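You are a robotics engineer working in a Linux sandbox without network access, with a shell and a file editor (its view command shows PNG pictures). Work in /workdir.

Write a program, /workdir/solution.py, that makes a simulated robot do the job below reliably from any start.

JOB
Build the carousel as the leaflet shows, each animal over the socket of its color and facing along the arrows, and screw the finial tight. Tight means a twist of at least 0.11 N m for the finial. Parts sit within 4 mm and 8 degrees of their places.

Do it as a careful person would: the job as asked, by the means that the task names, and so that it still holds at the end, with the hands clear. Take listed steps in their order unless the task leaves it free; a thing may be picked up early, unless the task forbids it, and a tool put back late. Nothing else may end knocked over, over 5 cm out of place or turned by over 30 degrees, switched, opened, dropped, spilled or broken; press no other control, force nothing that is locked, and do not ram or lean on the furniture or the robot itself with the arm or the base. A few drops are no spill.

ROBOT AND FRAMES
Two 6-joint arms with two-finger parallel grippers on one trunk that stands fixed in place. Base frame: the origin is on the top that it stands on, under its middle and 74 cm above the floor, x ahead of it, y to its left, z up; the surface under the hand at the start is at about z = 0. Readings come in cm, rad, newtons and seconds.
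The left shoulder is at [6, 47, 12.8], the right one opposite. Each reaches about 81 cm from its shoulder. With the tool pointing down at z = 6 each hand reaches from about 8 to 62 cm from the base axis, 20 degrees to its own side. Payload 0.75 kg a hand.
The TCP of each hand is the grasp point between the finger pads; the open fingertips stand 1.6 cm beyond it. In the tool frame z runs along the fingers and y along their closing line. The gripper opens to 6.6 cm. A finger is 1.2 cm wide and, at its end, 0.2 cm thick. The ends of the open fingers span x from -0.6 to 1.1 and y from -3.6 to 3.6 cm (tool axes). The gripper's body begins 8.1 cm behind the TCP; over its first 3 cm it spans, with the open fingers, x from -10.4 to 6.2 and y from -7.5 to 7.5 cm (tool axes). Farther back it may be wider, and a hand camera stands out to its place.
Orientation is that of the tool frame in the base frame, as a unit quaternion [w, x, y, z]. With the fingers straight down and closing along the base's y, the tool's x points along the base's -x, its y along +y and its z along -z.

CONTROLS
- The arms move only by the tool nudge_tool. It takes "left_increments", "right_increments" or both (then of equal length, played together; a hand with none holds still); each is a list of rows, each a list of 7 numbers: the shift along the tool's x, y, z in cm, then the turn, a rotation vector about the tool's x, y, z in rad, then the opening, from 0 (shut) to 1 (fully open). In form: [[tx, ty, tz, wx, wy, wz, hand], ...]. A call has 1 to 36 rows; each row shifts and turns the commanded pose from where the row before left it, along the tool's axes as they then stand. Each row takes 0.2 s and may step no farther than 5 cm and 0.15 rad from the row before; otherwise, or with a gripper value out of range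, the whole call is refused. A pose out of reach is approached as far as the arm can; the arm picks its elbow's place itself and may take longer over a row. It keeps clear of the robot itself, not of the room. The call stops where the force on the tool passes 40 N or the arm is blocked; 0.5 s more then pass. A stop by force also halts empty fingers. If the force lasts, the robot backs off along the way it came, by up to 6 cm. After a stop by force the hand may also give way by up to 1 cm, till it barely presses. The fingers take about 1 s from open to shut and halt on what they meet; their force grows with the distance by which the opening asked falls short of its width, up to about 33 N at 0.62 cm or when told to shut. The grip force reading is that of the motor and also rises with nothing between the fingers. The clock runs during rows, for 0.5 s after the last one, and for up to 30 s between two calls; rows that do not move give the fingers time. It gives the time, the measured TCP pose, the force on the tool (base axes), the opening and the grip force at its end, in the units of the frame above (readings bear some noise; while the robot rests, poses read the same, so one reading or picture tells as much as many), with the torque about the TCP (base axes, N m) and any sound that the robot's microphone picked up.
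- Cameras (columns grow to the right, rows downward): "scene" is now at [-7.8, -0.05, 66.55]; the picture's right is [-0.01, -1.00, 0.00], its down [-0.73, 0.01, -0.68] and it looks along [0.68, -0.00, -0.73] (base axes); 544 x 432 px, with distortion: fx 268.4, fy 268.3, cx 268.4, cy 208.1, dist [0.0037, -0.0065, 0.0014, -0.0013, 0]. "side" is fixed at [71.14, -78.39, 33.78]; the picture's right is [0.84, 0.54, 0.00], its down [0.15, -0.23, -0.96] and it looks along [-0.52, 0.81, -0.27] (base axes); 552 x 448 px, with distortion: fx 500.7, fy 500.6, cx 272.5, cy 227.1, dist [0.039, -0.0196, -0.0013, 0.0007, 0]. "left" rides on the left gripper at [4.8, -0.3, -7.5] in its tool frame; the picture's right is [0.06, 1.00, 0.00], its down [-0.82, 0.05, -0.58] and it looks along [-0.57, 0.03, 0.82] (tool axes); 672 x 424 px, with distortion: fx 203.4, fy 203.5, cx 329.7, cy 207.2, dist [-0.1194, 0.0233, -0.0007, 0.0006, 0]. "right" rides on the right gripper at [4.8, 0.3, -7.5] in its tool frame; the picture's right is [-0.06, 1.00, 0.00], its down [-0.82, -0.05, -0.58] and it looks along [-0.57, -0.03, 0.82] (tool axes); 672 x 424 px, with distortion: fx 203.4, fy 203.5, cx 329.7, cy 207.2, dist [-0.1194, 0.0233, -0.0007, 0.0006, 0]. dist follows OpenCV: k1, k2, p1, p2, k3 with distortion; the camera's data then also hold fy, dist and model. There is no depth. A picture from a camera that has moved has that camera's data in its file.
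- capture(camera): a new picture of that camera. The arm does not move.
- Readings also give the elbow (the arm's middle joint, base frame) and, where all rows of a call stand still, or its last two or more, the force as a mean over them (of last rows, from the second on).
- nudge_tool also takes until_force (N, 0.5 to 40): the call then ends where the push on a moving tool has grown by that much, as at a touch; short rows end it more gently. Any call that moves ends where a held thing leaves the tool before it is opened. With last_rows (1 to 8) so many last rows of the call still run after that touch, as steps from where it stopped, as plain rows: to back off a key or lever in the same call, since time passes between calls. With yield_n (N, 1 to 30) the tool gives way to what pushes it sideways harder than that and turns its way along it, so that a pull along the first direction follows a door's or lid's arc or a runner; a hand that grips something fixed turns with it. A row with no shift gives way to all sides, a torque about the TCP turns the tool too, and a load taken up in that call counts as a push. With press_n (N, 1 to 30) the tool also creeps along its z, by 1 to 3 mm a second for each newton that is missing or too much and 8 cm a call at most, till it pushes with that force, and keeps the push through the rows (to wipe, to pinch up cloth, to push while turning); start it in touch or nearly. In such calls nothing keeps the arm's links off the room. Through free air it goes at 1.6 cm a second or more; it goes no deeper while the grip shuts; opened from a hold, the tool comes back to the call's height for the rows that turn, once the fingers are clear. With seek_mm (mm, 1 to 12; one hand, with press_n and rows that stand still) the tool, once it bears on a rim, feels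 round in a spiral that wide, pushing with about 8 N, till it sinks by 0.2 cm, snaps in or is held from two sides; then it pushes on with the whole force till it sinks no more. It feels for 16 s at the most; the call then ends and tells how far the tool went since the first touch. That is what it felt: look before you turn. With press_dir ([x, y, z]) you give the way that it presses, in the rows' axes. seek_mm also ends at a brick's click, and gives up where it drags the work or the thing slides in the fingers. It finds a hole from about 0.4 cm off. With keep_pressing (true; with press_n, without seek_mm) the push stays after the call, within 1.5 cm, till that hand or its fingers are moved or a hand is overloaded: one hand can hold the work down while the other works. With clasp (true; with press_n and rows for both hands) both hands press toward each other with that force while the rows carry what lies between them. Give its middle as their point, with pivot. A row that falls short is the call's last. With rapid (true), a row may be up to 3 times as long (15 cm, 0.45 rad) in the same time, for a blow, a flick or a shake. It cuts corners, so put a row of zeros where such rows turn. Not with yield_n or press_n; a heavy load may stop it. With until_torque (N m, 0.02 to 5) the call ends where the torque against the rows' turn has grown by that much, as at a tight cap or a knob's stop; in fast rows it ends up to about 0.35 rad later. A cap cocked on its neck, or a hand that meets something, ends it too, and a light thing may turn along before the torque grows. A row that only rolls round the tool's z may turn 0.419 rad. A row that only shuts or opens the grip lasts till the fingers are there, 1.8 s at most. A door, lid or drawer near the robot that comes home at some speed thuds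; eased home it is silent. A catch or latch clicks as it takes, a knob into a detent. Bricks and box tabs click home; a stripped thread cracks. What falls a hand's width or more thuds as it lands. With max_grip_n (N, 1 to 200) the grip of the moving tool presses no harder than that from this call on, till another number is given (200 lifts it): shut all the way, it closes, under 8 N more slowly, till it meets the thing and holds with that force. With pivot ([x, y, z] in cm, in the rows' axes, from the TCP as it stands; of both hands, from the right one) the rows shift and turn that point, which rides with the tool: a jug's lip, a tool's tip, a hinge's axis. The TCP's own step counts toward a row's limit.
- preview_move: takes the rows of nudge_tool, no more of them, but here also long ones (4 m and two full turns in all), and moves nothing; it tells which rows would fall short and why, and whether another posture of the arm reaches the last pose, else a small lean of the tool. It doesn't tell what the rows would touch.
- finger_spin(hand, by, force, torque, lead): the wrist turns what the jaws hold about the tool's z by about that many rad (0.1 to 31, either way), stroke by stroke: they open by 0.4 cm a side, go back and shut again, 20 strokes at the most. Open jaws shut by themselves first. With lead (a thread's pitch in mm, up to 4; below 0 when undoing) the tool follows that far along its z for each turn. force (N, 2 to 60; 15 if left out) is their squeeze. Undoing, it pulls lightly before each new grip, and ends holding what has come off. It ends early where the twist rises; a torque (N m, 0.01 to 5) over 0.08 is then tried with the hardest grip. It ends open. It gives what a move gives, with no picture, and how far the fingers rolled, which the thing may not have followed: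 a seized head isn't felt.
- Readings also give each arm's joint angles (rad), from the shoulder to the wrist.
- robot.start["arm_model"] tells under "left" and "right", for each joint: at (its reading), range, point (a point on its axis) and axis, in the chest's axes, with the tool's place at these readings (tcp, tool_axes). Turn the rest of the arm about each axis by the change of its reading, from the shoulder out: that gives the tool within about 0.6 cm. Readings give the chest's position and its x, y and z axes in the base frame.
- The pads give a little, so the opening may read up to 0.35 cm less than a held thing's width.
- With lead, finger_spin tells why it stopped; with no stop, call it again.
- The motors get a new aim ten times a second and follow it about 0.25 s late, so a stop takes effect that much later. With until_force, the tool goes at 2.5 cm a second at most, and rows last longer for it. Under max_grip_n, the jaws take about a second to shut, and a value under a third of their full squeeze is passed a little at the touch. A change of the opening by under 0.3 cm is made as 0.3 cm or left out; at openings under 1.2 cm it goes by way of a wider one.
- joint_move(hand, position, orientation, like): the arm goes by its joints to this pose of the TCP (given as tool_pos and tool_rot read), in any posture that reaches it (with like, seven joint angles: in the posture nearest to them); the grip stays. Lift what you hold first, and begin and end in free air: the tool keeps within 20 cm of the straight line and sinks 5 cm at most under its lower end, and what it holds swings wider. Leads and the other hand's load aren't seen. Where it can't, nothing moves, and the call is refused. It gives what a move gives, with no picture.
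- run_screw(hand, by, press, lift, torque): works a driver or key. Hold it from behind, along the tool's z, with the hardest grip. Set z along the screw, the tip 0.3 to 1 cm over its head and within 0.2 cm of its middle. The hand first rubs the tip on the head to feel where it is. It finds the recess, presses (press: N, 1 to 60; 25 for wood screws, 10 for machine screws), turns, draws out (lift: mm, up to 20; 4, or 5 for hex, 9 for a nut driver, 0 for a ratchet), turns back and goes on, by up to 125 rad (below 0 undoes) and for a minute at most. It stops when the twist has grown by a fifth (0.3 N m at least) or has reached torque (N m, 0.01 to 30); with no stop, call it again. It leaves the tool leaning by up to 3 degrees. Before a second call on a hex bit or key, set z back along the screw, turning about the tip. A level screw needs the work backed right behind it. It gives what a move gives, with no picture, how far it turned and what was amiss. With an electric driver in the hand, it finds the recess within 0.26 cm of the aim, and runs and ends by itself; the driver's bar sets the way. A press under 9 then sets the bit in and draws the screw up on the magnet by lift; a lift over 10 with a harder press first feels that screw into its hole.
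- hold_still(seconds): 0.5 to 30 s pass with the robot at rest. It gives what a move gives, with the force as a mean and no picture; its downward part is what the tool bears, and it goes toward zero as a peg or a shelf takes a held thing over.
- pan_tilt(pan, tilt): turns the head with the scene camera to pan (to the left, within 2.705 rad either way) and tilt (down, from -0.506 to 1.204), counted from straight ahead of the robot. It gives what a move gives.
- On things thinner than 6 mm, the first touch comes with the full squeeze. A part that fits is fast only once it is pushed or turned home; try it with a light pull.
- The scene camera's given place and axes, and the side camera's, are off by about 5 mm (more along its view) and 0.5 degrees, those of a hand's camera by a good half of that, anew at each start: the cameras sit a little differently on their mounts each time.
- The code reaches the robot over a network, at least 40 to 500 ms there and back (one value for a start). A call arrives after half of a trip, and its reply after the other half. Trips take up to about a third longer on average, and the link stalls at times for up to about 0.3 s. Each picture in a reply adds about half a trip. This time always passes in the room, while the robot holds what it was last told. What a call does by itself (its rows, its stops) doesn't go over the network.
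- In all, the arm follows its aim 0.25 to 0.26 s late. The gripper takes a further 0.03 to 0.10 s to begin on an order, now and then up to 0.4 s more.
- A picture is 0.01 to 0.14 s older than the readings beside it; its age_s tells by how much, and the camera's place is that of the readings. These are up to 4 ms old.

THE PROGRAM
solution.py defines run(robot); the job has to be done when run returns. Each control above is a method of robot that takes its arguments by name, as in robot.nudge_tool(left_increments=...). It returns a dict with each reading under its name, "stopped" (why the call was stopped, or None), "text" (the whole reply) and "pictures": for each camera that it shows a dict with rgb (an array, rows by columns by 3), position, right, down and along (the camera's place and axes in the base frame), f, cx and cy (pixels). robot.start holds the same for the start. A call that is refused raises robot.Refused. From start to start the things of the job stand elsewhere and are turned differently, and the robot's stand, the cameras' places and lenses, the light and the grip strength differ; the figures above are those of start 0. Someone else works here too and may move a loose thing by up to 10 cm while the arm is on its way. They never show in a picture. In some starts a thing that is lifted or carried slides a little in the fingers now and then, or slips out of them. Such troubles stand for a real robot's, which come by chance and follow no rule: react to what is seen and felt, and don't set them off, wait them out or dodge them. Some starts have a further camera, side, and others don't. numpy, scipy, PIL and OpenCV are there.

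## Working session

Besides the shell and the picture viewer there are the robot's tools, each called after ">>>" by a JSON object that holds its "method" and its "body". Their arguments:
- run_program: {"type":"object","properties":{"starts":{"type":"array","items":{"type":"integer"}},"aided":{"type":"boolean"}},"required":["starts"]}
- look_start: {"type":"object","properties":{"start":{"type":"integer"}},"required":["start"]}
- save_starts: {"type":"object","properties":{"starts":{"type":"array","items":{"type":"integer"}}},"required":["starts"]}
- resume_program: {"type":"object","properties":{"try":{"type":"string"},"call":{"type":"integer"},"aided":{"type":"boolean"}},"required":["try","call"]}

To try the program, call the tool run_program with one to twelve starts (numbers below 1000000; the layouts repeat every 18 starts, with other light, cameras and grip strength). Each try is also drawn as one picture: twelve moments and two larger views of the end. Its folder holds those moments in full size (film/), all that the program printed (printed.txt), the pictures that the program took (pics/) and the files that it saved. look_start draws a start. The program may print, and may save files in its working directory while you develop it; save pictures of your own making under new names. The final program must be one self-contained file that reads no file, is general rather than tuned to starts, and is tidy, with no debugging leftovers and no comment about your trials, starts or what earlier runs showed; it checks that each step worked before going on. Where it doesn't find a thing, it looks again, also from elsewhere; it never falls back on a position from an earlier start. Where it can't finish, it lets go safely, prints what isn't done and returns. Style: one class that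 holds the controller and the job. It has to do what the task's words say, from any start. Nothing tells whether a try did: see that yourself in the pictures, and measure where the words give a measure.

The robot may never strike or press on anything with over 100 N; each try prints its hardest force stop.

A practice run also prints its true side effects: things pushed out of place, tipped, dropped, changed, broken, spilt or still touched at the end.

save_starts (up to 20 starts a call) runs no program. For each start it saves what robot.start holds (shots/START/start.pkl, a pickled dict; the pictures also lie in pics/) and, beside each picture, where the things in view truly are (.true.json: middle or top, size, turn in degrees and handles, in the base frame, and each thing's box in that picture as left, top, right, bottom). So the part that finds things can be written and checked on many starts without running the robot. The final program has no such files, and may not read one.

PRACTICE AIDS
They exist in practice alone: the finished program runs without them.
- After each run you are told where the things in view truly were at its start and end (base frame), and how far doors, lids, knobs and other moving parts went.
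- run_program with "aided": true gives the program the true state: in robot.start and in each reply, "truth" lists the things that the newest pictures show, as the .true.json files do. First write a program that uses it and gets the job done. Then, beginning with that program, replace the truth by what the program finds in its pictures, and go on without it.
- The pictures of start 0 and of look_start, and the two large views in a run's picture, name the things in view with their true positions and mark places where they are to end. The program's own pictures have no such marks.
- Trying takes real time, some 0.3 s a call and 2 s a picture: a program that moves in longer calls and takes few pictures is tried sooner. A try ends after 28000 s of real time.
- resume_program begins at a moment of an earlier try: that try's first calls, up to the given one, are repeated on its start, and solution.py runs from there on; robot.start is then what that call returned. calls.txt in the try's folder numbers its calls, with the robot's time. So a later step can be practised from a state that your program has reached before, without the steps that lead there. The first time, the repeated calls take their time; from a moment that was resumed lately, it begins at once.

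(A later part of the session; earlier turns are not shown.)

```bash
cd /workdir && cat src/g_work.py src/z_run.py
```

```text
    # ---- handling the parts

    def grasp(self, thing, move):
        """Checks from just above that a part is still where it was, and grips it."""
        arm, shape = move.arm, thing.shape
        self.shunned.append(move.pose @ inverse(move.hold))
        self.travel(arm, self.solve(arm, shift(5 * UP) @ self.shunned[-1])[0], opening=min(WIDEST, move.width + 2 * SLACK))
        view = self.mask(self.look(arm), thing)
        pose, share = best_fit(view, shape, shift(2.2 * NEARBY) @ move.pose, [0.3, 0.3, 0.05, 0.004, 0.004, 0.02], (8, 5, 3, 2, 2))
        if share < 0.35:
            thing.sure = False
            raise Setback(f"the {shape.name} is no longer where it was")
        tool = pose @ inverse(move.hold)
        arm.opening = min(WIDEST, move.width + SLACK)
        self.slide(arm, shift(2 * UP) @ tool, speed=2, tolerance=0.2)
        self.slide(arm, tool, tolerance=0.13)
        self.grip(arm, 0)
        if abs(arm.width - move.width) > 0.65 or arm.width < EMPTY:
            self.grip(arm, max(move.width, arm.width) + SLACK)
            thing.sure = False
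            raise Setback(f"the fingers have missed the {shape.name}")
        miss = untwist(inverse(self.tool(arm)) @ tool)
        arm.load, arm.hold, arm.held = thing, twist(miss * [1, 0, 1, 0, 1, 0]) @ move.hold, move.width
        arm.share, arm.tries, arm.dabs = 1.0, 0, []

    def pick(self, thing, move):
        self.grasp(thing, move)
        self.rise(move.arm, 5)
        self.feel(move.arm)
        self.shunned.pop()

    def check_load(self, arm):
        """Opens fingers that have lost their part, since they may have shut on a rod instead."""
        thing = arm.load
        if thing and arm.width < min(1.0, arm.held - 0.55):
            thing.pose, thing.sure, arm.load = shift([*self.tip(arm)[:2], 3.0]), False, None
            self.grip(arm, 2 * SLACK)
            raise Setback(f"the {thing.shape.name} has slipped out of the hand")

    def feel(self, arm):
        """Measures how the part sits in the hand; returns the view, with the part masked."""
        self.check_load(arm)
        shape, view = arm.load.shape, self.look(arm)
        pads, large = view.tool @ shift([0.35, 0, 1]), shape.radius > 5
        slips = [twist([x, 0, z, 0, angle, 0]) for x, z, angle in SLIPS if not (angle and shape is WASHER)]
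        guesses = pads @ np.array(slips) @ inverse(pads) @ view.tool @ arm.hold
        if shape is POLE:  # a turned guess would take a finger's shadow for its end
            guesses = guesses[0] @ shift(np.outer((0, -0.4, 0.4, -0.8), UP))
        if shape is PLATFORM:
            guesses = np.array([turn_to_sockets([view], pose) for pose in guesses])
        spread = [0.15, 0.05, 0.1, 0.01 + 0.01 * large, 0.015 if shape is WASHER else 0.04, 0.01 + 0.01 * large]
        pose, arm.share = best_fit(view, shape, guesses, spread, (14, 8, 5, 3, 2, 2) if large else (8, 5, 3, 2, 2),
                                   pads, enough=min(0.7, 0.85 * arm.share))
        arm.hold = inverse(view.tool) @ pose
        view.free &= ~widen(silhouette(view, shape.pieces, pose), 3)
        return view

    def release(self, arm):
        """Lets go where the hand is, and rises."""
        if arm.load:
            arm.load.pose = self.tool(arm) @ arm.hold
        self.grip(arm, max(arm.held, arm.width) + SLACK)
        arm.load = None
        with suppress(Setback):
            self.rise(arm, 4)

    def put(self, arm, rests=None):
        """Sets the held part down: in a given resting pose, else where it was or wherever there is room."""
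        thing, solids, extra = arm.load, self.solids(arm.load, floors=False), [0.0]
        if rests is None:
            rests, extra = self.rests(thing, solids)
            if thing.shape is not POLE and length(thing.pose[:2, 3]) > BASE.radius + 1:
                rests, extra = np.array([*rests, thing.pose]), [*extra, 1.0 + 5 * (lean_of(thing.pose) > 0.1)]
        poses = (rests[:, None] @ twins(thing.shape)).reshape(-1, 4, 4)
        tools = poses @ inverse(arm.hold)
        joints, costs = self.stretch(arm, tools, 5.0)
        usable = np.isfinite(costs) & (tools[:, 2, 2] < -0.3)
        if not usable.any():
            raise Setback(f"no place to set the {thing.shape.name} down")
        lifts = np.maximum(0, 0.05 - self.clearance(arm, joints, hand_balls(arm.held + SLACK), solids + FLOORS))
        costs += np.repeat(extra, len(twins(thing.shape))) + 4 * tools[:, 2, 1] ** 2 + 20 * lifts
        costs[usable] += np.minimum(self.crowding(arm, joints[usable], np.full(usable.sum(), arm.held), solids), 20)
        best = np.where(usable, costs, np.inf).argmin()
        rest = shift(lifts[best] * UP) @ poses[best]
        self.travel(arm, self.solve(arm, shift(5 * UP) @ rest @ inverse(arm.hold))[0])
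        self.feel(arm)
        tool = rest @ inverse(arm.hold)
        with suppress(Setback):
            self.slide(arm, shift(UP) @ tool, tolerance=0.3)
            self.glide(arm, self.line(arm, shift(-0.15 * UP) @ tool), speed=0.5, free=False)
        self.release(arm)
        thing.pose = poses[best]
        self.examine(thing)

    # ---- threading a part

    def lookout(self, arm, entry, mouth):
        """Joint angles near a tool pose from which the mouth shows past the held part and the fingers."""
        view, solids = arm.view, self.solids(arm.load)
        hand = view.pose @ inverse(arm.mount)
        free = ~widen(silhouette(view, finger_pieces(arm.width), hand) | silhouette(view, arm.load.shape.pieces, hand @ arm.hold), 6)
        spans, angles = np.array(list(product(np.arange(0, 16, 0.5), np.arange(-180, 180, 20) * DEG))).T
        steps = spot_of(turn(Z, heading(entry[:3, 0]) + angles), (1, 0, 0)) * spans[:, None]
        tools = shift(steps + 1.3 * UP) @ entry
        joints, room = self.solve(arm, tools)
        shown = read_mask(free, pixels(view, carry(inverse(tools @ arm.mount), lathe([(0.9, 0)], mouth, 8)))).all(1)
        usable = shown & (room > 0.02) & (np.abs(joints - self.solve(arm, entry)[0]).max(1) < 0.7)
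        for k in np.flatnonzero(usable):
            way = self.line(arm, shift(1.3 * UP) @ entry, tools[k], joints[k])
            ray = mouth + np.linspace(0.25, 0.9, 12)[:, None] * (spot_of(tools[k], arm.mount[:3, 3]) - mouth)
            if self.clearance(arm, np.vstack([joints[k], way]), self.bulk(arm), solids).min() > 0.5 and distance(solids, ray).min() > 0.5:
                return joints[k]
        return self.solve(arm, shift(1.3 * UP) @ entry)[0]

    def sight_mouth(self, view, station):
        """Where the top of the mast, of a pole or of a socket is, as seen in a view, and how well it shows."""
        if station.shape is FINIAL:
            shape, pose = RING, self.seated(RING).pose
        elif station.socket is None:
            shape, pose = MAST_TIP if station.shape in (CANOPY, RING) else MAST, np.eye(4)
        elif station.shape is POLE:
            shape, pose = SOCKETS[station.socket], shift(station.mouth - SOCKET_TOP * UP)
        else:
            shape, pose = POLE, shift(station.mouth - POLE.height * UP)
        if shape is not RING:
            view.free &= silhouette(view, [lathe([(1.7, -0.6), (1.7, 0)], station.mouth)], np.eye(4))
        guesses = shift(3.3 * NEARBY) @ pose
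        found, share = best_fit(view, shape, guesses, [0.3, 0.3, 0.1 if shape is RING else 1e-3, 1e-4, 1e-4, 1e-4], enough=0.85)
        return station.mouth + found[:3, 3] - pose[:3, 3], share

    def tip(self, arm, joints=None):
        """The lower end of the held part's bore."""
        return spot_of(self.tool(arm, joints), arm.hold[:3, 3])

    def slopes(self, arm):
        """How the held part's lower end moves with each joint."""
        return (self.tip(arm, arm.joints + 1e-4 * np.eye(6)) - self.tip(arm)).T / 1e-4

    def center(self, arm, mouth):
        """Uses the wrist, which moves finest, to bring the part where the shoulder alone will lower it onto the mouth."""
        for _ in range(4):
            slopes = self.slopes(arm)[:, [1, 3, 4]]
            change = np.clip(np.linalg.lstsq(slopes, mouth - self.tip(arm), rcond=1e-3)[0][1:], -0.08, 0.08)
            if length(slopes[:2, 1:] @ change) < 0.05:
                break
            moving = np.r_[0, 0, 0, np.abs(slopes[:2, 1:] * change).max(0) > 0.025, 0]
            goal = arm.joints + moving * np.r_[0, 0, 0, change, 0]
            self.glide(arm, [goal + moving * np.r_[0, 0, 0, 0.012 * np.sign(slopes[2, 1:]), 0], goal], speed=0.3)

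    def nod(self, arm, heights, free):
        """Brings the part's lower end to one height after the other, by the shoulder alone."""
        changes = (np.array(heights) - self.tip(arm)[2]) / self.slopes(arm)[2, 1]
        self.glide(arm, arm.joints + np.outer(changes, np.eye(6)[1]), speed=0.3, free=free)

    def dab(self, arm, mouth):
        """Lowers the part where the mouth most likely is, judging by its sighting and by the dabs so far."""
        odds = (1 + (length(AROUND) / 0.2) ** 2) ** -2
        for spot, partway in arm.dabs:
            near = np.exp(-(length((mouth + AROUND - spot)[..., :2]) / 0.13) ** 2)
            odds *= (0.02 + near ** 0.4) * (1 - 0.6 * near ** 3) if partway else 1 - 0.85 * near
        self.center(arm, mouth + AROUND.reshape(-1, 3)[cv2.GaussianBlur(odds, (0, 0), 2).argmax()])
        self.nod(arm, [mouth[2] - 0.6], free=False)
        arm.dabs.append((self.tip(arm), self.tip(arm)[2] < mouth[2] - 0.3))

    def enter(self, arm, mouth, count):
        """Dabs the part at the mouth until it goes in."""
        width, hold = arm.width, arm.hold
        for _ in range(count):
            self.dab(arm, mouth)
            if arm.dabs[-1][1]:
                self.nod(arm, [mouth[2] - 1.15], free=False)
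                if self.tip(arm)[2] < mouth[2] - 0.85:
                    self.feel(arm)
                    way, lean = self.tip(arm) - mouth, lean_of(self.tool(arm) @ arm.hold)
                    tipped = arm.load.shape is WASHER and length(arm.hold[:3, 3] - hold[:3, 3]) > 0.15
                    if way[2] < -0.7 and length(way[:2]) < 0.7 and lean < 12 * DEG and abs(arm.width - width) < 0.2 and not tipped:
                        return True
                    arm.dabs.pop()
                    return False
            self.nod(arm, self.tip(arm)[2] + np.array([1.1, 0.6]), free=True)
        return False

    def catch_thread(self, arm, mouth, count):
        """Sets the finial on the mast and gives it a first turn, until it holds against a light pull."""
        start = self.tool(arm)
        for _ in range(count):
            self.dab(arm, mouth)
            axis, doubtful = shift(self.tip(arm)), self.tip(arm)[2] > mouth[2] + 0.4
            turns = turn(Z, np.linspace(0, -FIRST_TURN, 9)[1:])
            self.glide(arm, self.solve(arm, axis @ turns @ inverse(axis) @ shift(-0.2 * UP) @ self.tool(arm))[0], free=False)
            height = self.tip(arm)[2]
            self.nod(arm, [height + 0.9], free=False)
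            if self.tip(arm)[2] < height + 0.35 and doubtful:
                self.nod(arm, [height + 1.5], free=False)
            if self.tip(arm)[2] < height + 0.35:
                return True
            self.slide(arm, shift(0.5 * UP) @ start)
            self.slide(arm, start, tolerance=0.2)
        return False

    def best_entry(self, arm, station, hold, width, thing):
        """The best seat for a held part, the tool's pose at the mouth, and how deep the hand can follow; or None."""
        entries = shift(station.depth * UP) @ station.seats @ inverse(hold)
        costs, depths = self.lowering_costs(arm, station, entries, np.full(len(entries), width), self.solids(thing, floors=False))
        best = (costs + station.costs).argmin()
        return (best, entries[best], depths[best]) if np.isfinite(costs[best]) else None

    def sight_mast(self, thing, station, move):
        """Sights the mast with the empty hand from where it will thread a part that hides the mast."""
        arm = move.arm
        entry = self.best_entry(arm, station, move.hold, move.width, thing)[1]
        self.travel(arm, self.solve(arm, shift(UP) @ entry)[0], margin=1.5, opening=WIDEST)
        mouth, share = self.sight_mouth(self.look(arm), station)
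        arm.mast = mouth if share > 0.4 else station.mouth

    def insert(self, arm, shape, socket):
        """Threads the held part, lowers it and lets go."""
        thing, station = arm.load, self.station(shape, socket)
        choice = self.best_entry(arm, station, arm.hold, arm.held, thing)
        if choice is None or arm.tries >= (1 if shape is FINIAL else len(DABS)):
            return self.put(arm)
        (best, planned, depth), mouth = choice, arm.mast
        count, arm.tries = DABS[arm.tries], arm.tries + 1
        if shape.radius > 5:
            self.travel(arm, self.solve(arm, shift(2.5 * UP) @ planned)[0], margin=1.5)
        else:
            self.travel(arm, self.lookout(arm, planned, station.mouth), margin=1.5)
        view = self.feel(arm)
        if socket:
            self.track_platform(view)
            station = self.station(shape, socket)
        if length(untwist(inverse(planned) @ station.seats[best] @ inverse(arm.hold))[3:]) > 10 * DEG:
            return None
        if shape.radius < 5:
            mouth, share = self.sight_mouth(view, station)
            if share < 0.25 and socket and shape is not POLE:
                return self.verify(self.seated(POLE, socket))
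        entry = shift(mouth - station.seats[best, :3, 3]) @ station.seats[best]
        self.slide(arm, shift(1.3 * UP) @ entry @ inverse(arm.hold), tolerance=0.3)
        self.feel(arm)
        self.slide(arm, shift(0.7 * UP) @ entry @ inverse(arm.hold), tolerance=0.2)
        if not (self.catch_thread if shape is FINIAL else self.enter)(arm, mouth, count):
            raise Setback(f"the {shape.name} does not go in")
        if shape is not FINIAL:
            drift = (station.mouth - mouth) * (socket is not None and shape is not POLE) * depth / (POLE.height - 1.4)
            with suppress(Setback):
                self.glide(arm, self.line(arm, shift(drift - (depth - 0.05) * UP) @ entry @ inverse(arm.hold)), speed=0.8, free=False)
        self.release(arm)
        thing.pose, thing.seated, thing.socket = entry if shape is FINIAL else station.seats[best], True, socket
        return self.verify(thing, self.look(arm))

    # ---- checking and mending

    def verify(self, thing, *views):
        """Checks that a part sits in its place, looking from further sides if need be."""
        shape = thing.shape
        for view in chain(views, self.views_of(thing, 2)):
            if thing.socket or shape is PLATFORM:
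                self.track_platform(view)
            pose, share = fit_pose([self.mask(view, thing)], shape, thing.pose, [0.2, 0.2, 0.3, 0.02, 0.02, 0.15])
            visible, painted = coverage(view, shape, pose)
            if share > 0.45 and visible > 0.2 and painted > 0.45 and sits(shape, pose, thing.pose):
                return
        for other in self.things:
            if other is thing or shape is POLE and other.seated and other.socket == thing.socket:
                other.seated = other.sure = False
        self.examine(thing)
        raise Setback(f"the {shape.name} does not show in its place")

    def adjust(self, thing, station):
        """Accepts a part that is found on its rod; if it is stuck or turned there, sets it right first."""
        shape, seat = thing.shape, station.seats[0]
        if shape is PLATFORM or shape is FINIAL:
            seat = shift([0, 0, thing.pose[2, 3] if shape is FINIAL else seat[2, 3]]) @ turn(Z, heading(thing.pose[:3, 0]))
        amiss = not sits(shape, thing.pose, seat)
        if amiss:
            self.straighten(thing, shift(max(0, misplacement(shape, thing.pose, seat)[1] - 1.5) * UP) @ seat)
        thing.pose, thing.seated, thing.socket = seat, True, station.socket
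        if amiss:
            self.verify(thing)

    def straighten(self, thing, goal):
        """Grips a part and moves it along and about its rod to a pose."""
        shape, holds, solids = thing.shape, holds_of(thing.shape.name), self.solids(thing, floors=False)
        costs, turned = map(np.array, zip(*(self.rest_costs(arm, shape, np.array([thing.pose, goal]), solids) for arm in self.arms)))
        side, hold = np.unravel_index(costs.sum(1).argmin(), costs[:, 0].shape)
        if np.isinf(costs[side, :, hold].sum()):
            raise Setback(f"no way to reach the {shape.name}")
        arm, pose = self.arms[side], thing.pose @ twins(shape)[turned[side, 0, hold]]
        self.grasp(thing, SimpleNamespace(arm=arm, hold=holds.poses[hold], width=holds.widths[hold], pose=pose))
        with suppress(Setback):
            self.feel(arm)
            now, goals = self.tool(arm) @ arm.hold, goal @ twins(shape)
            goal = goals[np.sum(goals[:, :3, :3] * now[:3, :3], (1, 2)).argmax()]
            goal[:2, 3] = now[:2, 3]
            self.glide(arm, self.line(arm, goal @ inverse(arm.hold)), speed=0.5, free=False)
        self.release(arm)

    # ---- screwing the finial down

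    def strokes(self):
        """The arm, and the tool's attitudes along the longest stroke that turns the finial down."""
        options = []
        for arm, tilt in product(self.arms, (15, 22, 30)):
            attitudes = aim(self.bearing(arm, (0, 0)) + np.linspace(55, -55, 12) * DEG, tilt * DEG, 0) @ shift([-0.35, 0, -1])
            usable = self.stretch(arm, shift((MAST_TOP + 0.4) * UP) @ attitudes, 3.5)[1] < STRAINED
            options.append((usable.sum() - tilt / 3 - arm.parked, arm, attitudes[usable]))
        return max(options, key=lambda option: (len(option[2]) > 3, option[0]))[1:]

    def sight_finial(self, arm):
        """Measures where the finial is; returns the gap between it and the ring."""
        view, finial, ring = self.look(arm), self.seated(FINIAL), self.seated(RING)
        pose, score = best_fit(view, FINIAL, shift(np.outer((0, -0.4, 0.4), UP)) @ finial.pose, [0.3, 0.3, 0.2, 1e-3, 1e-3, 1e-3], enough=0.5)
        if score < 0.35:
            self.rise(arm, 4)
            self.verify(finial)
            raise Setback("the finial does not show well")
        finial.pose = pose
        view.free &= ~widen(silhouette(view, FINIAL.pieces, pose), 3)
        under = fit_pose([view], RING, shift([*pose[:2, 3], ring.pose[2, 3]]), [0.04, 0.04, 0.3, 1e-3, 1e-3, 1e-3])[0]
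        return pose[2, 3] - under[2, 3] - RING.height

    def stroke(self, arm, attitudes, **options):
        """Grips the finial, turns it and goes back with open fingers; tells whether its twist has stopped the hand."""
        tools, opening, stopped = shift(self.seated(FINIAL).pose[:3, 3] + 1.4 * UP) @ attitudes, arm.opening, False
        path = self.solve(arm, tools)[0]
        self.slide(arm, tools[0], tolerance=0.12)
        self.grip(arm, 0, max_grip_n=20)
        try:
            self.glide(arm, self.solve(arm, shift(-0.2 * UP) @ tools[1:])[0], speed=1.5, free=False, **options)
        except Setback as stop:
            stopped = "torque" in str(stop)
        self.grip(arm, opening, max_grip_n=200)
        self.glide(arm, path[np.abs(path[:, 5] - arm.joints[5]).argmin()::-1], speed=2)
        return stopped

    def tighten(self):
        """Turns the finial down on the ring until its twist has stopped the hand twice.

        The hand springs back after such a stop, so a short plain stroke comes last; the light grip limits its twist.
        """
        (arm, attitudes), stops = self.strokes(), 0
        above = shift(self.seated(FINIAL).pose[:3, 3] + 3.9 * UP) @ attitudes[0]
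        self.travel(arm, self.solve(arm, above)[0], margin=1.0, opening=FINIAL.grips[0][0] + SLACK)
        for _ in range(500 // len(attitudes)):
            self.sight_finial(arm)
            if stops == 2:
                self.stroke(arm, attitudes[:4])
                break
            stops = stops + 1 if self.stroke(arm, attitudes, until_torque=TWIST) else 0
        gap = self.sight_finial(arm)
        self.rise(arm, 4)
        if stops < 2 or gap > 0.35:
            raise Setback("the finial is not tight on the ring")
        self.tight = True

    # ---- the job

    def undone(self):
        return [(shape, socket) for shape, socket in STEPS
                if not any(thing.seated and thing.shape is shape and thing.socket == socket for thing in self.things)]

    def advance(self, shape, socket):
        """Takes the part of a step one move nearer to its place."""
        for arm in self.arms:
            if arm.load:
                self.check_load(arm)
                return self.insert(arm, shape, socket) if arm.load.shape is shape else self.put(arm)
        if shape is CANOPY:
            for thing in self.things:
                if thing.seated and not thing.shape.rounded:
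                    self.verify(thing)
        station = self.station(shape, socket)
        thing = self.find(station)
        aside, above, _ = misplacement(shape, thing.pose, station.seats[0])
        if aside < 0.9 and -0.6 < above < station.depth + 0.4 and abs(thing.pose[2, 2]) > (0.99 if shape is FINIAL else 0.9):
            return self.adjust(thing, station)
        move = self.plan(thing, station)
        if shape.radius > 5 and move.rest is None:
            self.sight_mast(thing, station, move)
        self.pick(thing, move)
        return None if move.rest is None else self.put(move.arm, move.rest[None])

    def attempt(self, action, *arguments):
        """Runs an action; after a setback, draws the hands back a little. Tells whether it went through."""
        try:
            action(*arguments)
            return True
        except (Setback, self.robot.Refused) as setback:
            print("Setback:", setback)
        for arm in self.arms:
            with suppress(Setback, self.robot.Refused):
                if arm.load:
                    self.grip(arm, 0)
                    self.check_load(arm)
            with suppress(Setback, self.robot.Refused):
                if not arm.parked:
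                    self.rise(arm, 2.5)
        return False

    def build(self):
        """Works through the leaflet's steps, with a limited number of moves for each."""
        moves = Counter()
        if not any(self.attempt(self.prepare) for _ in range(3)):
            return
        while not self.tight and max(moves.values(), default=0) < MOVES:
            if steps := self.undone():
                shape, socket = steps[0]
                moves[shape.name, socket] += 1
                self.attempt(self.advance, shape, socket)
            else:
                moves["tightening"] += MOVES / 4
                self.attempt(self.tighten)

    def finish(self):
        """Sets down what the hands still hold, clears them away and tells what is not done."""
        for arm in self.arms:
            for action in (self.put, self.put, self.release):
                if arm.load:
                    self.attempt(action, arm)
        for arm in self.arms * 3:
            if not arm.parked:
                self.attempt(self.park, arm)
        for shape, socket in self.undone():
            print(f"Not done: the {shape.name}" + (f" at the {socket} socket" if socket else ""))
        print("The carousel is built, and the finial is tight." if self.tight else "Not done: screwing the finial tight")


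def run(robot):
    builder = CarouselBuilder(robot)
    try:
        builder.build()
    finally:
        builder.finish()
```

```bash
cd /workdir && cat src/d_motion.py
```

```text
# ---------------------------------------------------------------- the builder

PLAY = np.array([0.0035, 0.013, 0.008, 0.006, 0.006, 0.006])
SAG = np.array([0, 0.005, 0.01, 0, 0, 0])
PARKED = np.array([0.0, -0.75, 2.15, 0.0, 1.3, 0.0])
PEDESTAL = ((12, -12.8, -10.5), (10.6, -10.5, -6), (12, -6, 3))  # radii and heights that a hand keeps from a shoulder
REGRASP = 5.0  # what it costs to set a part down on the way
STRAINED = 8.0  # what it costs to work at the very limits of an arm
FINIAL_FACETS = (43, 88, 118)  # leans, in degrees, at which the finial stays put
# target on the board (y toward the arm's side), azimuth from the arm's own (toward its side), tilt, roll
CALIBRATION_VIEWS = (((4, 33), 0, 5, 0), ((4, 28), 0, 25, 80), ((0, 0), 0, 15, 0), ((0, 0), 0, 35, 90),
                     ((0, 0), 25, 40, 180), ((0, 0), -25, 40, 180), ((0, 0), 0, 30, -90), ((-6, 14), 0, 0, -40))
STEPS = ((WASHER, None), (PLATFORM, None), (TEAL_DRUM, None), (YELLOW_DRUM, None),
         *((POLE, socket) for socket in SOCKET_PAINTS),
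         (SHORT_BEAD, "yellow"), (SHORT_BEAD, "pink"), (LONG_BEAD, "green"), (LONG_BEAD, "blue"),
         (RABBIT, "pink"), (DUCK, "yellow"), (SNAIL, "green"), (WHALE, "blue"), (CANOPY, None), (RING, None), (FINIAL, None))
# how a part may have slid between the pads: along the tool's x and z, and about its y
SLIPS = ((0, 0, 0), (0, 0, 0.15), (0, 0, -0.15), (0.35, 0.35, 0), (-0.35, 0.35, 0), (0, 0, 0.35), (0, 0, -0.35))
SEARCH_SPOTS = [(x, y * side, 2.0) for side in (1, -1) for x, y in ((-8, 8), (9, 9), (8, 30), (-16, 28))]
LOOKING_HEIGHT = 8.0  # keeps a searching hand above whatever may lie on the table unnoticed
FIRST_TURN = 42 * DEG  # enough for the finial to catch the thread
TWIST = 0.14  # N m at which the finial counts as tight, with a margin over the 0.11 asked for
NEARBY = np.r_[np.zeros((1, 3)), lathe([(0.1, 0)], sides=6)]
AROUND = np.stack(np.meshgrid(*[np.linspace(-0.6, 0.6, 31)] * 2, [0.0]), -1)[:, :, 0]  # where a mouth may lie from its sighting
DABS = (5, 6, 7, 7)  # how often a held part is dabbed at its mouth after each sighting
EMPTY = 0.25  # shut fingers that read less than this hold nothing
MOVES = 20  # how many moves one step may take


class Setback(Exception):
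    """A step went wrong in a way that a fresh look and another try may mend."""


class CarouselBuilder:
    """Holds the arms' controller, what is known of the scene, and the job."""

    def __init__(self, robot):
        self.robot = robot
        self.arms = [SimpleNamespace(name=name, side=side, shoulder=shift([6, 47 * side, 12.8]), base=None,
                                     offsets=np.zeros(6), mount=CAMERA_MOUNT[name], gain=np.ones(3), opening=WIDEST,
                                     sag=SAG, mast=MAST_TOP * UP, load=None, parked=False, adrift=True)
                     for name, side in (("left", 1), ("right", -1))]
        self.read(robot.start)
        for arm in self.arms:
            arm.base, arm.command = arm.shoulder, arm.reading
        self.fixtures, self.things = [], []
        self.head_gain, self.to_world = np.ones(3), np.eye(4)
        self.shunned = []  # tool poses in which taking a part has failed
        self.tight = False

    # ---- moving the arms

    def read(self, reply):
        for arm in self.arms:
            w, x, y, z = reply[arm.name + "_tool_rot"]
            pose = shift(reply[arm.name + "_tool_pos"])
            pose[:3, :3] = Rotation.from_quat([x, y, z, w]).as_matrix()
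            arm.reading = backward(inverse(arm.shoulder) @ pose)
            arm.joints = arm.reading + arm.offsets
            arm.width, arm.force, arm.posture = (reply[f"{arm.name}_{key}"] for key in ("width", "force", "joint angles"))
        return reply

    @staticmethod
    def tool(arm, joints=None):
        return arm.base @ forward(arm.joints if joints is None else joints)

    @staticmethod
    def solve(arm, poses):
        """Joint angles for tool poses, and how far each stays within the arm's limits (below 0: outside)."""
        local = inverse(arm.base) @ poses
        joints = backward(local)
        joints[..., 5] = wrap(joints[..., 5] - arm.offsets[5]) + arm.offsets[5]
        read = joints - arm.offsets
        room = np.minimum(read - LOWEST, HIGHEST - read).min(-1)
        room = np.minimum(room, (read[..., 2] - UPPER_BEND - 0.2) / 2)
        return joints, np.minimum(room, (WRIST_REACH - length(spot_of(local, -HAND * UP))) / 10)

    def drive(self, arm, commands, speed, **options):
        """Sends joint commands as rows of tool steps, at most `speed` cm each."""
        corners = np.vstack([arm.command, commands])
        marks = np.linspace(0, len(corners) - 1, 40 * len(corners))
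        dense = np.stack([np.interp(marks, np.arange(len(corners)), column) for column in corners.T], 1)
        poses = forward(dense)
        turns = np.arccos(np.clip((np.einsum("nij,nij->n", poses[1:, :3, :3], poses[:-1, :3, :3]) - 1) / 2, -1, 1))
        effort = np.max([length(np.diff(poses[:, :3, 3], axis=0)) / speed, turns / min(0.14, 0.07 * speed),
                         np.abs(np.diff(dense, axis=0)).max(1) / 0.16], 0)
        effort = np.r_[0, np.cumsum(effort + 1e-9)]
        marks = np.linspace(0, effort[-1], int(effort[-1]) + 2)
        waypoints = np.stack([np.interp(marks, effort, column) for column in dense.T], 1)
        self.play(arm, waypoints[1:], **options)

    def play(self, arm, commands, **options):
        """Sends joint commands, one a row."""
        arm.parked = False
        for first in range(0, len(commands), 36):
            poses = forward(np.vstack([arm.command, commands[first:first + 36]]))
            rows = [[*map(float, untwist(step)), float(arm.opening / WIDEST)] for step in inverse(poses[:-1]) @ poses[1:]]
            reply = self.read(self.robot.nudge_tool(**{arm.name + "_increments": rows}, **options))
            arm.command = commands[first + len(rows) - 1]
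            if reply["stopped"] or "out of reach" in reply["text"] or np.abs(wrap(arm.reading - arm.command)).max() > 0.2:
                arm.command, arm.adrift = arm.reading, True
                raise Setback(f"the {arm.name} arm stopped: {reply['stopped'] or 'short of its goal'}")

    def anchor(self, arm):
        """Gives the arm an absolute aim where it stands, so that its command is known exactly."""
        joints = np.clip(arm.reading - arm.sag, LOWEST, HIGHEST)
        pose = arm.shoulder @ forward(joints)
        x, y, z, w = Rotation.from_matrix(pose[:3, :3]).as_quat().tolist()
        with suppress(self.robot.Refused):
            reply = self.read(self.robot.joint_move(hand=arm.name, position=pose[:3, 3].tolist(), orientation=[w, x, y, z],
                                                    like=list(map(float, arm.posture))))
            arm.command, arm.adrift = joints, bool(reply["stopped"])

    def glide(self, arm, path, speed=1.0, free=True, **options):
        """Follows joint angles, leading each joint by its play; in free air, also learns how the joints sag."""
        if arm.adrift:
            self.anchor(arm)
        reached, command, ways, commands = arm.joints, arm.command, np.zeros(6), []
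        for goal in np.atleast_2d(path):
            moving = np.abs(goal - reached) > 0.0012
            ways = np.where(moving, np.sign(goal - reached), ways)
            command = np.where(moving, goal - arm.offsets - arm.sag + ways * PLAY, command)
            reached = np.where(moving, goal, reached)
            commands.append(np.clip(command, LOWEST, HIGHEST))
        self.drive(arm, commands, speed, **options)
        if free:
            sag = np.clip(arm.reading - arm.command + ways * PLAY, -0.06, 0.06)
            arm.sag = np.where(ways != 0, sag, arm.sag)

    def line(self, arm, goal, start=None, joints=None):
        """Joint angles along the tool's straight way to a pose."""
        start = self.tool(arm) if start is None else start
        step = untwist(inverse(start) @ goal)
        count = int(length(step[:3]) / 1.5 + length(step[3:]) / 0.1) + 1
        path = self.solve(arm, np.array([start @ twist(step * k / count) for k in range(1, count + 1)]))[0]
        path[:, 5] = np.unwrap(np.r_[(arm.joints if joints is None else joints)[5], path[:, 5]])[1:]
        return path

    def slide(self, arm, goal, speed=1.0, tolerance=None):
        """Moves straight to a pose; with a tolerance, corrects until the tool is read there."""
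        self.glide(arm, self.line(arm, goal), speed)
        for _ in range(4 if tolerance else 0):
            start = self.tool(arm)[:3, 3]
            miss = length(goal[:3, 3] - start)
            landed = arm.force[2] > 13 and start[2] > goal[2, 3] + 0.1
            if landed and miss > 0.55:
                raise Setback(f"the {arm.name} hand has come down on something")
            if landed or miss < tolerance:
                break
            self.glide(arm, self.line(arm, goal)[-1])
            if miss > max(0.6, 4 * length(self.tool(arm)[:3, 3] - start)):
                raise Setback(f"something is in the way of the {arm.name} hand")

    def rise(self, arm, height):
        """Lifts the tool straight up, as far as the arm reaches."""
        goals = shift(np.outer(np.linspace(height, 0.5, 8), UP)) @ self.tool(arm)
        reached = self.solve(arm, goals)[1] > 0
        if reached.any():
            self.slide(arm, goals[reached.argmax()], speed=1.5)

    def grip(self, arm, opening, **options):
        arm.opening = float(np.clip(opening, 0, WIDEST))
        self.play(arm, np.tile(arm.command, (2, 1)), **options)

    # ---- keeping clear

    def solids(self, without=None, floors=True):
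        result = self.fixtures + FLOORS * floors
        for thing in self.things:
            if thing is without:
                continue
            if thing.seated and thing.shape is CANOPY:
                result.append(solid(lathe([(CANOPY.radius, 0), (CANOPY.radius, thing.pose[2, 3])]), True))
            if thing.sure or thing.shape.rounded:
                result += [solid(piece, thing.shape.rounded, thing.pose) for piece in thing.shape.bounds]
            else:
                result.append(solid(lathe([(3, 0), (3, 4)]), True, thing.pose))
        return result

    def clearance(self, arm, joints, balls, solids):
        return self.gaps(arm, joints, balls, solids).min(-1)

    def gaps(self, arm, joints, balls, solids, horizon=9.0):
        """How far the forearm, and balls that ride with the tool, stay from the solids."""
        poses = self.tool(arm, joints)
        elbow = spot_of(arm.base @ turn(Z, joints[..., 0]) @ turn(Y, joints[..., 1]), UPPER_ARM)
        wrist = spot_of(poses, -HAND * UP)
        forearm = wrist[..., None, :] + np.linspace(0.1, 0.7, 6)[:, None] * (elbow - wrist)[..., None, :]
        points = np.concatenate([carry(poses, balls[:, :3]), forearm], -2)
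        return distance(solids, points, horizon) - np.r_[balls[:, 3], np.full(6, 4.0)]

    def bulk(self, arm):
        """Balls that cover the gripper and what it holds."""
        if arm.load is None:
            return hand_balls(max(arm.opening, arm.width))
        shape = arm.load.shape
        points = np.concatenate([shape.middle + (shape.corners[::2] - shape.middle) * scale for scale in (1, 0.66, 0.33)])
        return np.vstack([hand_balls(arm.width), np.c_[carry(arm.hold, points), np.full(len(points), 0.1)]])

    def raised(self, arm, joints, rise, radius):
        """Joint angles that lift the tool and draw the wrist in, turning the tool as little as can be."""
        now, height = unbend(joints)
        height = min(height + rise, 50)
        inward = now - min(now, radius, np.sqrt((WRIST_REACH - 1) ** 2 - height ** 2))
        step = spot_of(turn(Z, joints[0]), (-inward, 0, height - unbend(joints)[1]))
        result = joints + wrap(backward(shift(step) @ forward(joints)) - joints)
        return np.clip(result, LOWEST + arm.offsets + 0.03, HIGHEST + arm.offsets - 0.03)

    def travel(self, arm, goal, margin=2.0, opening=None):
        """Gets the other arm out of the way and goes to joint angles; a new opening is taken once there is room for it."""
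        for other in self.arms:
            if other is not arm and not other.parked:
                self.park(other)
        if opening and self.clearance(arm, arm.joints, hand_balls(opening), self.solids()) > 0.4:
            arm.opening = opening
        self.cross(arm, goal, margin)
        if opening and arm.opening != opening:
            self.grip(arm, opening)

    def cross(self, arm, goal, margin):
        """Goes to joint angles by the lowest way that keeps a margin from everything."""
        if arm.load is None and np.abs(arm.sag - SAG).max() > 0.025:
            arm.sag, arm.adrift = SAG, True
        balls, solids, ends = self.bulk(arm), self.solids(arm.load), (arm.joints, goal)
        gaps = self.clearance(arm, np.array(ends), balls, solids)
        tips = self.tool(arm, np.array(ends))[:, :3, 3]
        best = (-np.inf, None, None)
        for level, radius in ((0, 60), (10, 60), (16, 60), (24, 60), (29, 60), (24, 36), (34, 40), (40, 26)):
            way = [[self.raised(arm, end, max(0, level - tip[2]) * share, 60 + (radius - 60) * (share > 1 - 1e-6))
                    for share in (0.25, 0.5, 0.75, 1)] for end, tip in zip(ends, tips)]
            corners = [ends[0], *way[0], *way[1][::-1], goal] if level else ends
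            path = np.concatenate([np.linspace(a, b, int(np.abs(b - a) @ [40, 40, 35, 12, 14, 8]) + 2)[1:]
                                   for a, b in zip(corners, corners[1:])])
            away = length(self.tool(arm, path)[:, None, :3, 3] - tips)
            needed = np.minimum(margin, (gaps - 0.25 + 0.12 * away).min(1))
            room = self.clearance(arm, path, balls, solids)
            best = max(best, ((room - needed).min(), room.min(), path), key=lambda option: option[0])
            if best[0] >= 0:
                break
        if best[1] < min(0, gaps.min()) - 0.6:
            raise Setback(f"the {arm.name} arm has no clear way")
        self.glide(arm, best[2], speed=3.0 if arm.load else 4.0)

    def park(self, arm):
        self.cross(arm, PARKED, 3.0)
        arm.parked = True

    # ---- calibration

    def look(self, arm):
        picture = self.robot.capture(camera=arm.name)["pictures"][arm.name]
        reading = backward(inverse(arm.shoulder) @ picture_pose(picture) @ inverse(CAMERA_MOUNT[arm.name]))
        arm.view = self.hand_view(arm, picture, reading, arm.width)
        return arm.view

    def hand_view(self, arm, picture, reading, width):
        tool = self.tool(arm, reading + arm.offsets)
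        view = make_view(picture, tool @ arm.mount, arm.gain)
        view.tool, view.reading = tool, reading
        fingers, dark = silhouette(view, finger_pieces(width), tool), (view.hsv[..., 2] < 0.3) & (view.hsv[..., 1] < 0.5)
        view.free = ~widen(~widen(~fingers, 3) | widen(fingers, 6) & dark, 2)
        return view

    def viewpoint(self, arm, target, attitude, span, angle=14 * DEG):
        """Tool poses that show a target just beyond the fingertips, `span` from the camera."""
        ahead = arm.mount[:3, 3] + span * np.array([-np.sin(angle), 0, np.cos(angle)])
        return shift(target) @ attitude @ shift(-ahead)

    def bearing(self, arm, spot):
        return heading(np.asarray(spot)[..., :2] - arm.base[:2, 3])

    def find_board(self):
        """Finds the work board with the head camera and makes it the world's frame."""
        for pan, tilt in ((0, 1.0), (0, 0.8), (0.4, 0.9), (-0.4, 0.9)):
            self.robot.pan_tilt(pan=pan, tilt=tilt)
            picture = self.robot.capture(camera="scene")["pictures"]["scene"]
            view = make_view(picture, picture_pose(picture), np.ones(3))
            for blob in find_blobs(view, "purple", 600)[:3]:
                guess = shift(np.r_[ground(view, [centroid(blob)], 2.2)[0, :2], 0])
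                self.head_gain = self.balance([view], guess)
                view = make_view(picture, view.pose, self.head_gain)
                step, share = align([(view, BOARD), (view, BASE)],
                                    lambda x: [inverse(view.pose @ twist(x[3:])) @ guess @ twist([*x[:2], 0, 0, 0, x[2]])] * 2,
                                    [3, 3, 0.2] + [0.4] * 3 + [0.006] * 3, (16, 10, 6, 4, 3, 2))
                if share > 0.5:
                    return guess @ twist([*step[:2], 0, 0, 0, step[2]])
        raise Setback("the work board is not in view")

    @staticmethod
    def balance(views, board):
        """Color gains that give the board its own color."""
        samples = np.concatenate([view.picture["rgb"][silhouette(view, BOARD.pieces, board) & view.free][::7] for view in views])
        samples = samples[(np.ptp(samples, axis=1) < 0.4 * samples.max(1)) & (samples.max(1) < 185)]
        return BOARD_COLOR * 255 / np.median(samples, 0)

    def calibrate(self, arm):
        """Finds the joints' offsets and the camera's true mount from pictures of the board."""
        views = []
        for (x, y), azimuth, tilt, roll in CALIBRATION_VIEWS:
            target = (x, y * arm.side, 2.6)
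            attitude = aim(self.bearing(arm, target) + azimuth * DEG * arm.side, (tilt + np.arange(0, 25, 4)) * DEG, roll * DEG)
            joints, room = self.solve(arm, self.viewpoint(arm, target, attitude, np.array(36 if y == 0 else 28)))
            usable = (room > 0.05) & (self.clearance(arm, joints, self.bulk(arm), self.solids()) > 4)
            if usable.any():
                self.travel(arm, joints[usable.argmax()], margin=4.5)
                views.append(self.look(arm))
        arm.gain = self.balance(views, np.eye(4))
        views = [self.hand_view(arm, view.picture, view.reading, arm.width) for view in views]
        readings, base = np.array([view.reading for view in views]), arm.base
        spread = np.r_[[0.04] * 6, 0.8, 0.8, 0.25, [0.002] * 3, [0.3] * 3, [0.006] * 3]

        def cameras(x):
            return base @ twist(x[6:12]) @ forward(readings + x[:6]) @ CAMERA_MOUNT[arm.name] @ twist(x[12:])

        values = np.zeros(len(spread))
        for _ in range(3):
            marks = {}
            for k, (view, camera) in enumerate(zip(views, cameras(values))):
                view.pose = camera
                expected, blobs = silhouette(view, BASE.pieces, np.eye(4)) & view.free, find_blobs(view, "purple", 2500)
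                if blobs and 0.6 < blobs[0].sum() / max(1, expected.sum()) < 1.6:
                    marks[k] = project(view, [BASE.middle])[0] + centroid(blobs[0]) - centroid(expected)
            if len(marks) < 3:
                raise Setback(f"the {arm.name} camera does not show the base")
            values = least_squares(lambda x: np.r_[x / spread, np.concatenate(
                [pixels(views[k], spot_of(inverse(cameras(x)[k]), BASE.middle)) - mark for k, mark in marks.items()]) / 3],
                values, loss="soft_l1").x
        values, share = align([(view, shape) for view in views for shape in (BOARD, BASE)],
                              lambda x: np.repeat(inverse(cameras(x)), 2, 0), spread, (14, 9, 6, 4, 3, 2, 2), values)
        if share < 0.45:
            raise Setback(f"the {arm.name} camera's pictures do not fit the board")
        arm.offsets, arm.base = values[:6], base @ twist(values[6:12])
        arm.mount, arm.joints = CAMERA_MOUNT[arm.name] @ twist(values[12:]), arm.reading + values[:6]
        return share

    def prepare(self):
        """Clears the view, finds the board and calibrates both arms."""
        for arm in self.arms:
            self.slide(arm, shift([-3, 0, 32 - self.tool(arm)[2, 3]]) @ self.tool(arm), speed=4)
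            self.glide(arm, [np.r_[0, arm.joints[1:]], PARKED], speed=4)
            arm.parked = True
        self.things = []
        self.to_world = to_world = inverse(self.find_board())
        self.fixtures = FIXTURES + [solid(lathe([(6, 0), (6, 7)]), True, to_world),
                                    solid(block((-8, -3, 0), (3, 3, 70)), False, to_world)]
        for arm in self.arms:
            arm.base = to_world @ arm.shoulder
            self.fixtures += [solid(lathe([(radius, low), (radius, high)]), True, arm.base) for radius, low, high in PEDESTAL]
        for spot in RACK_SPOTS:
            self.note(POLE, shift(spot), True)
        self.note(WASHER, shift(WASHER_SPOT), True)
        for arm in self.arms:
            self.calibrate(arm)
```

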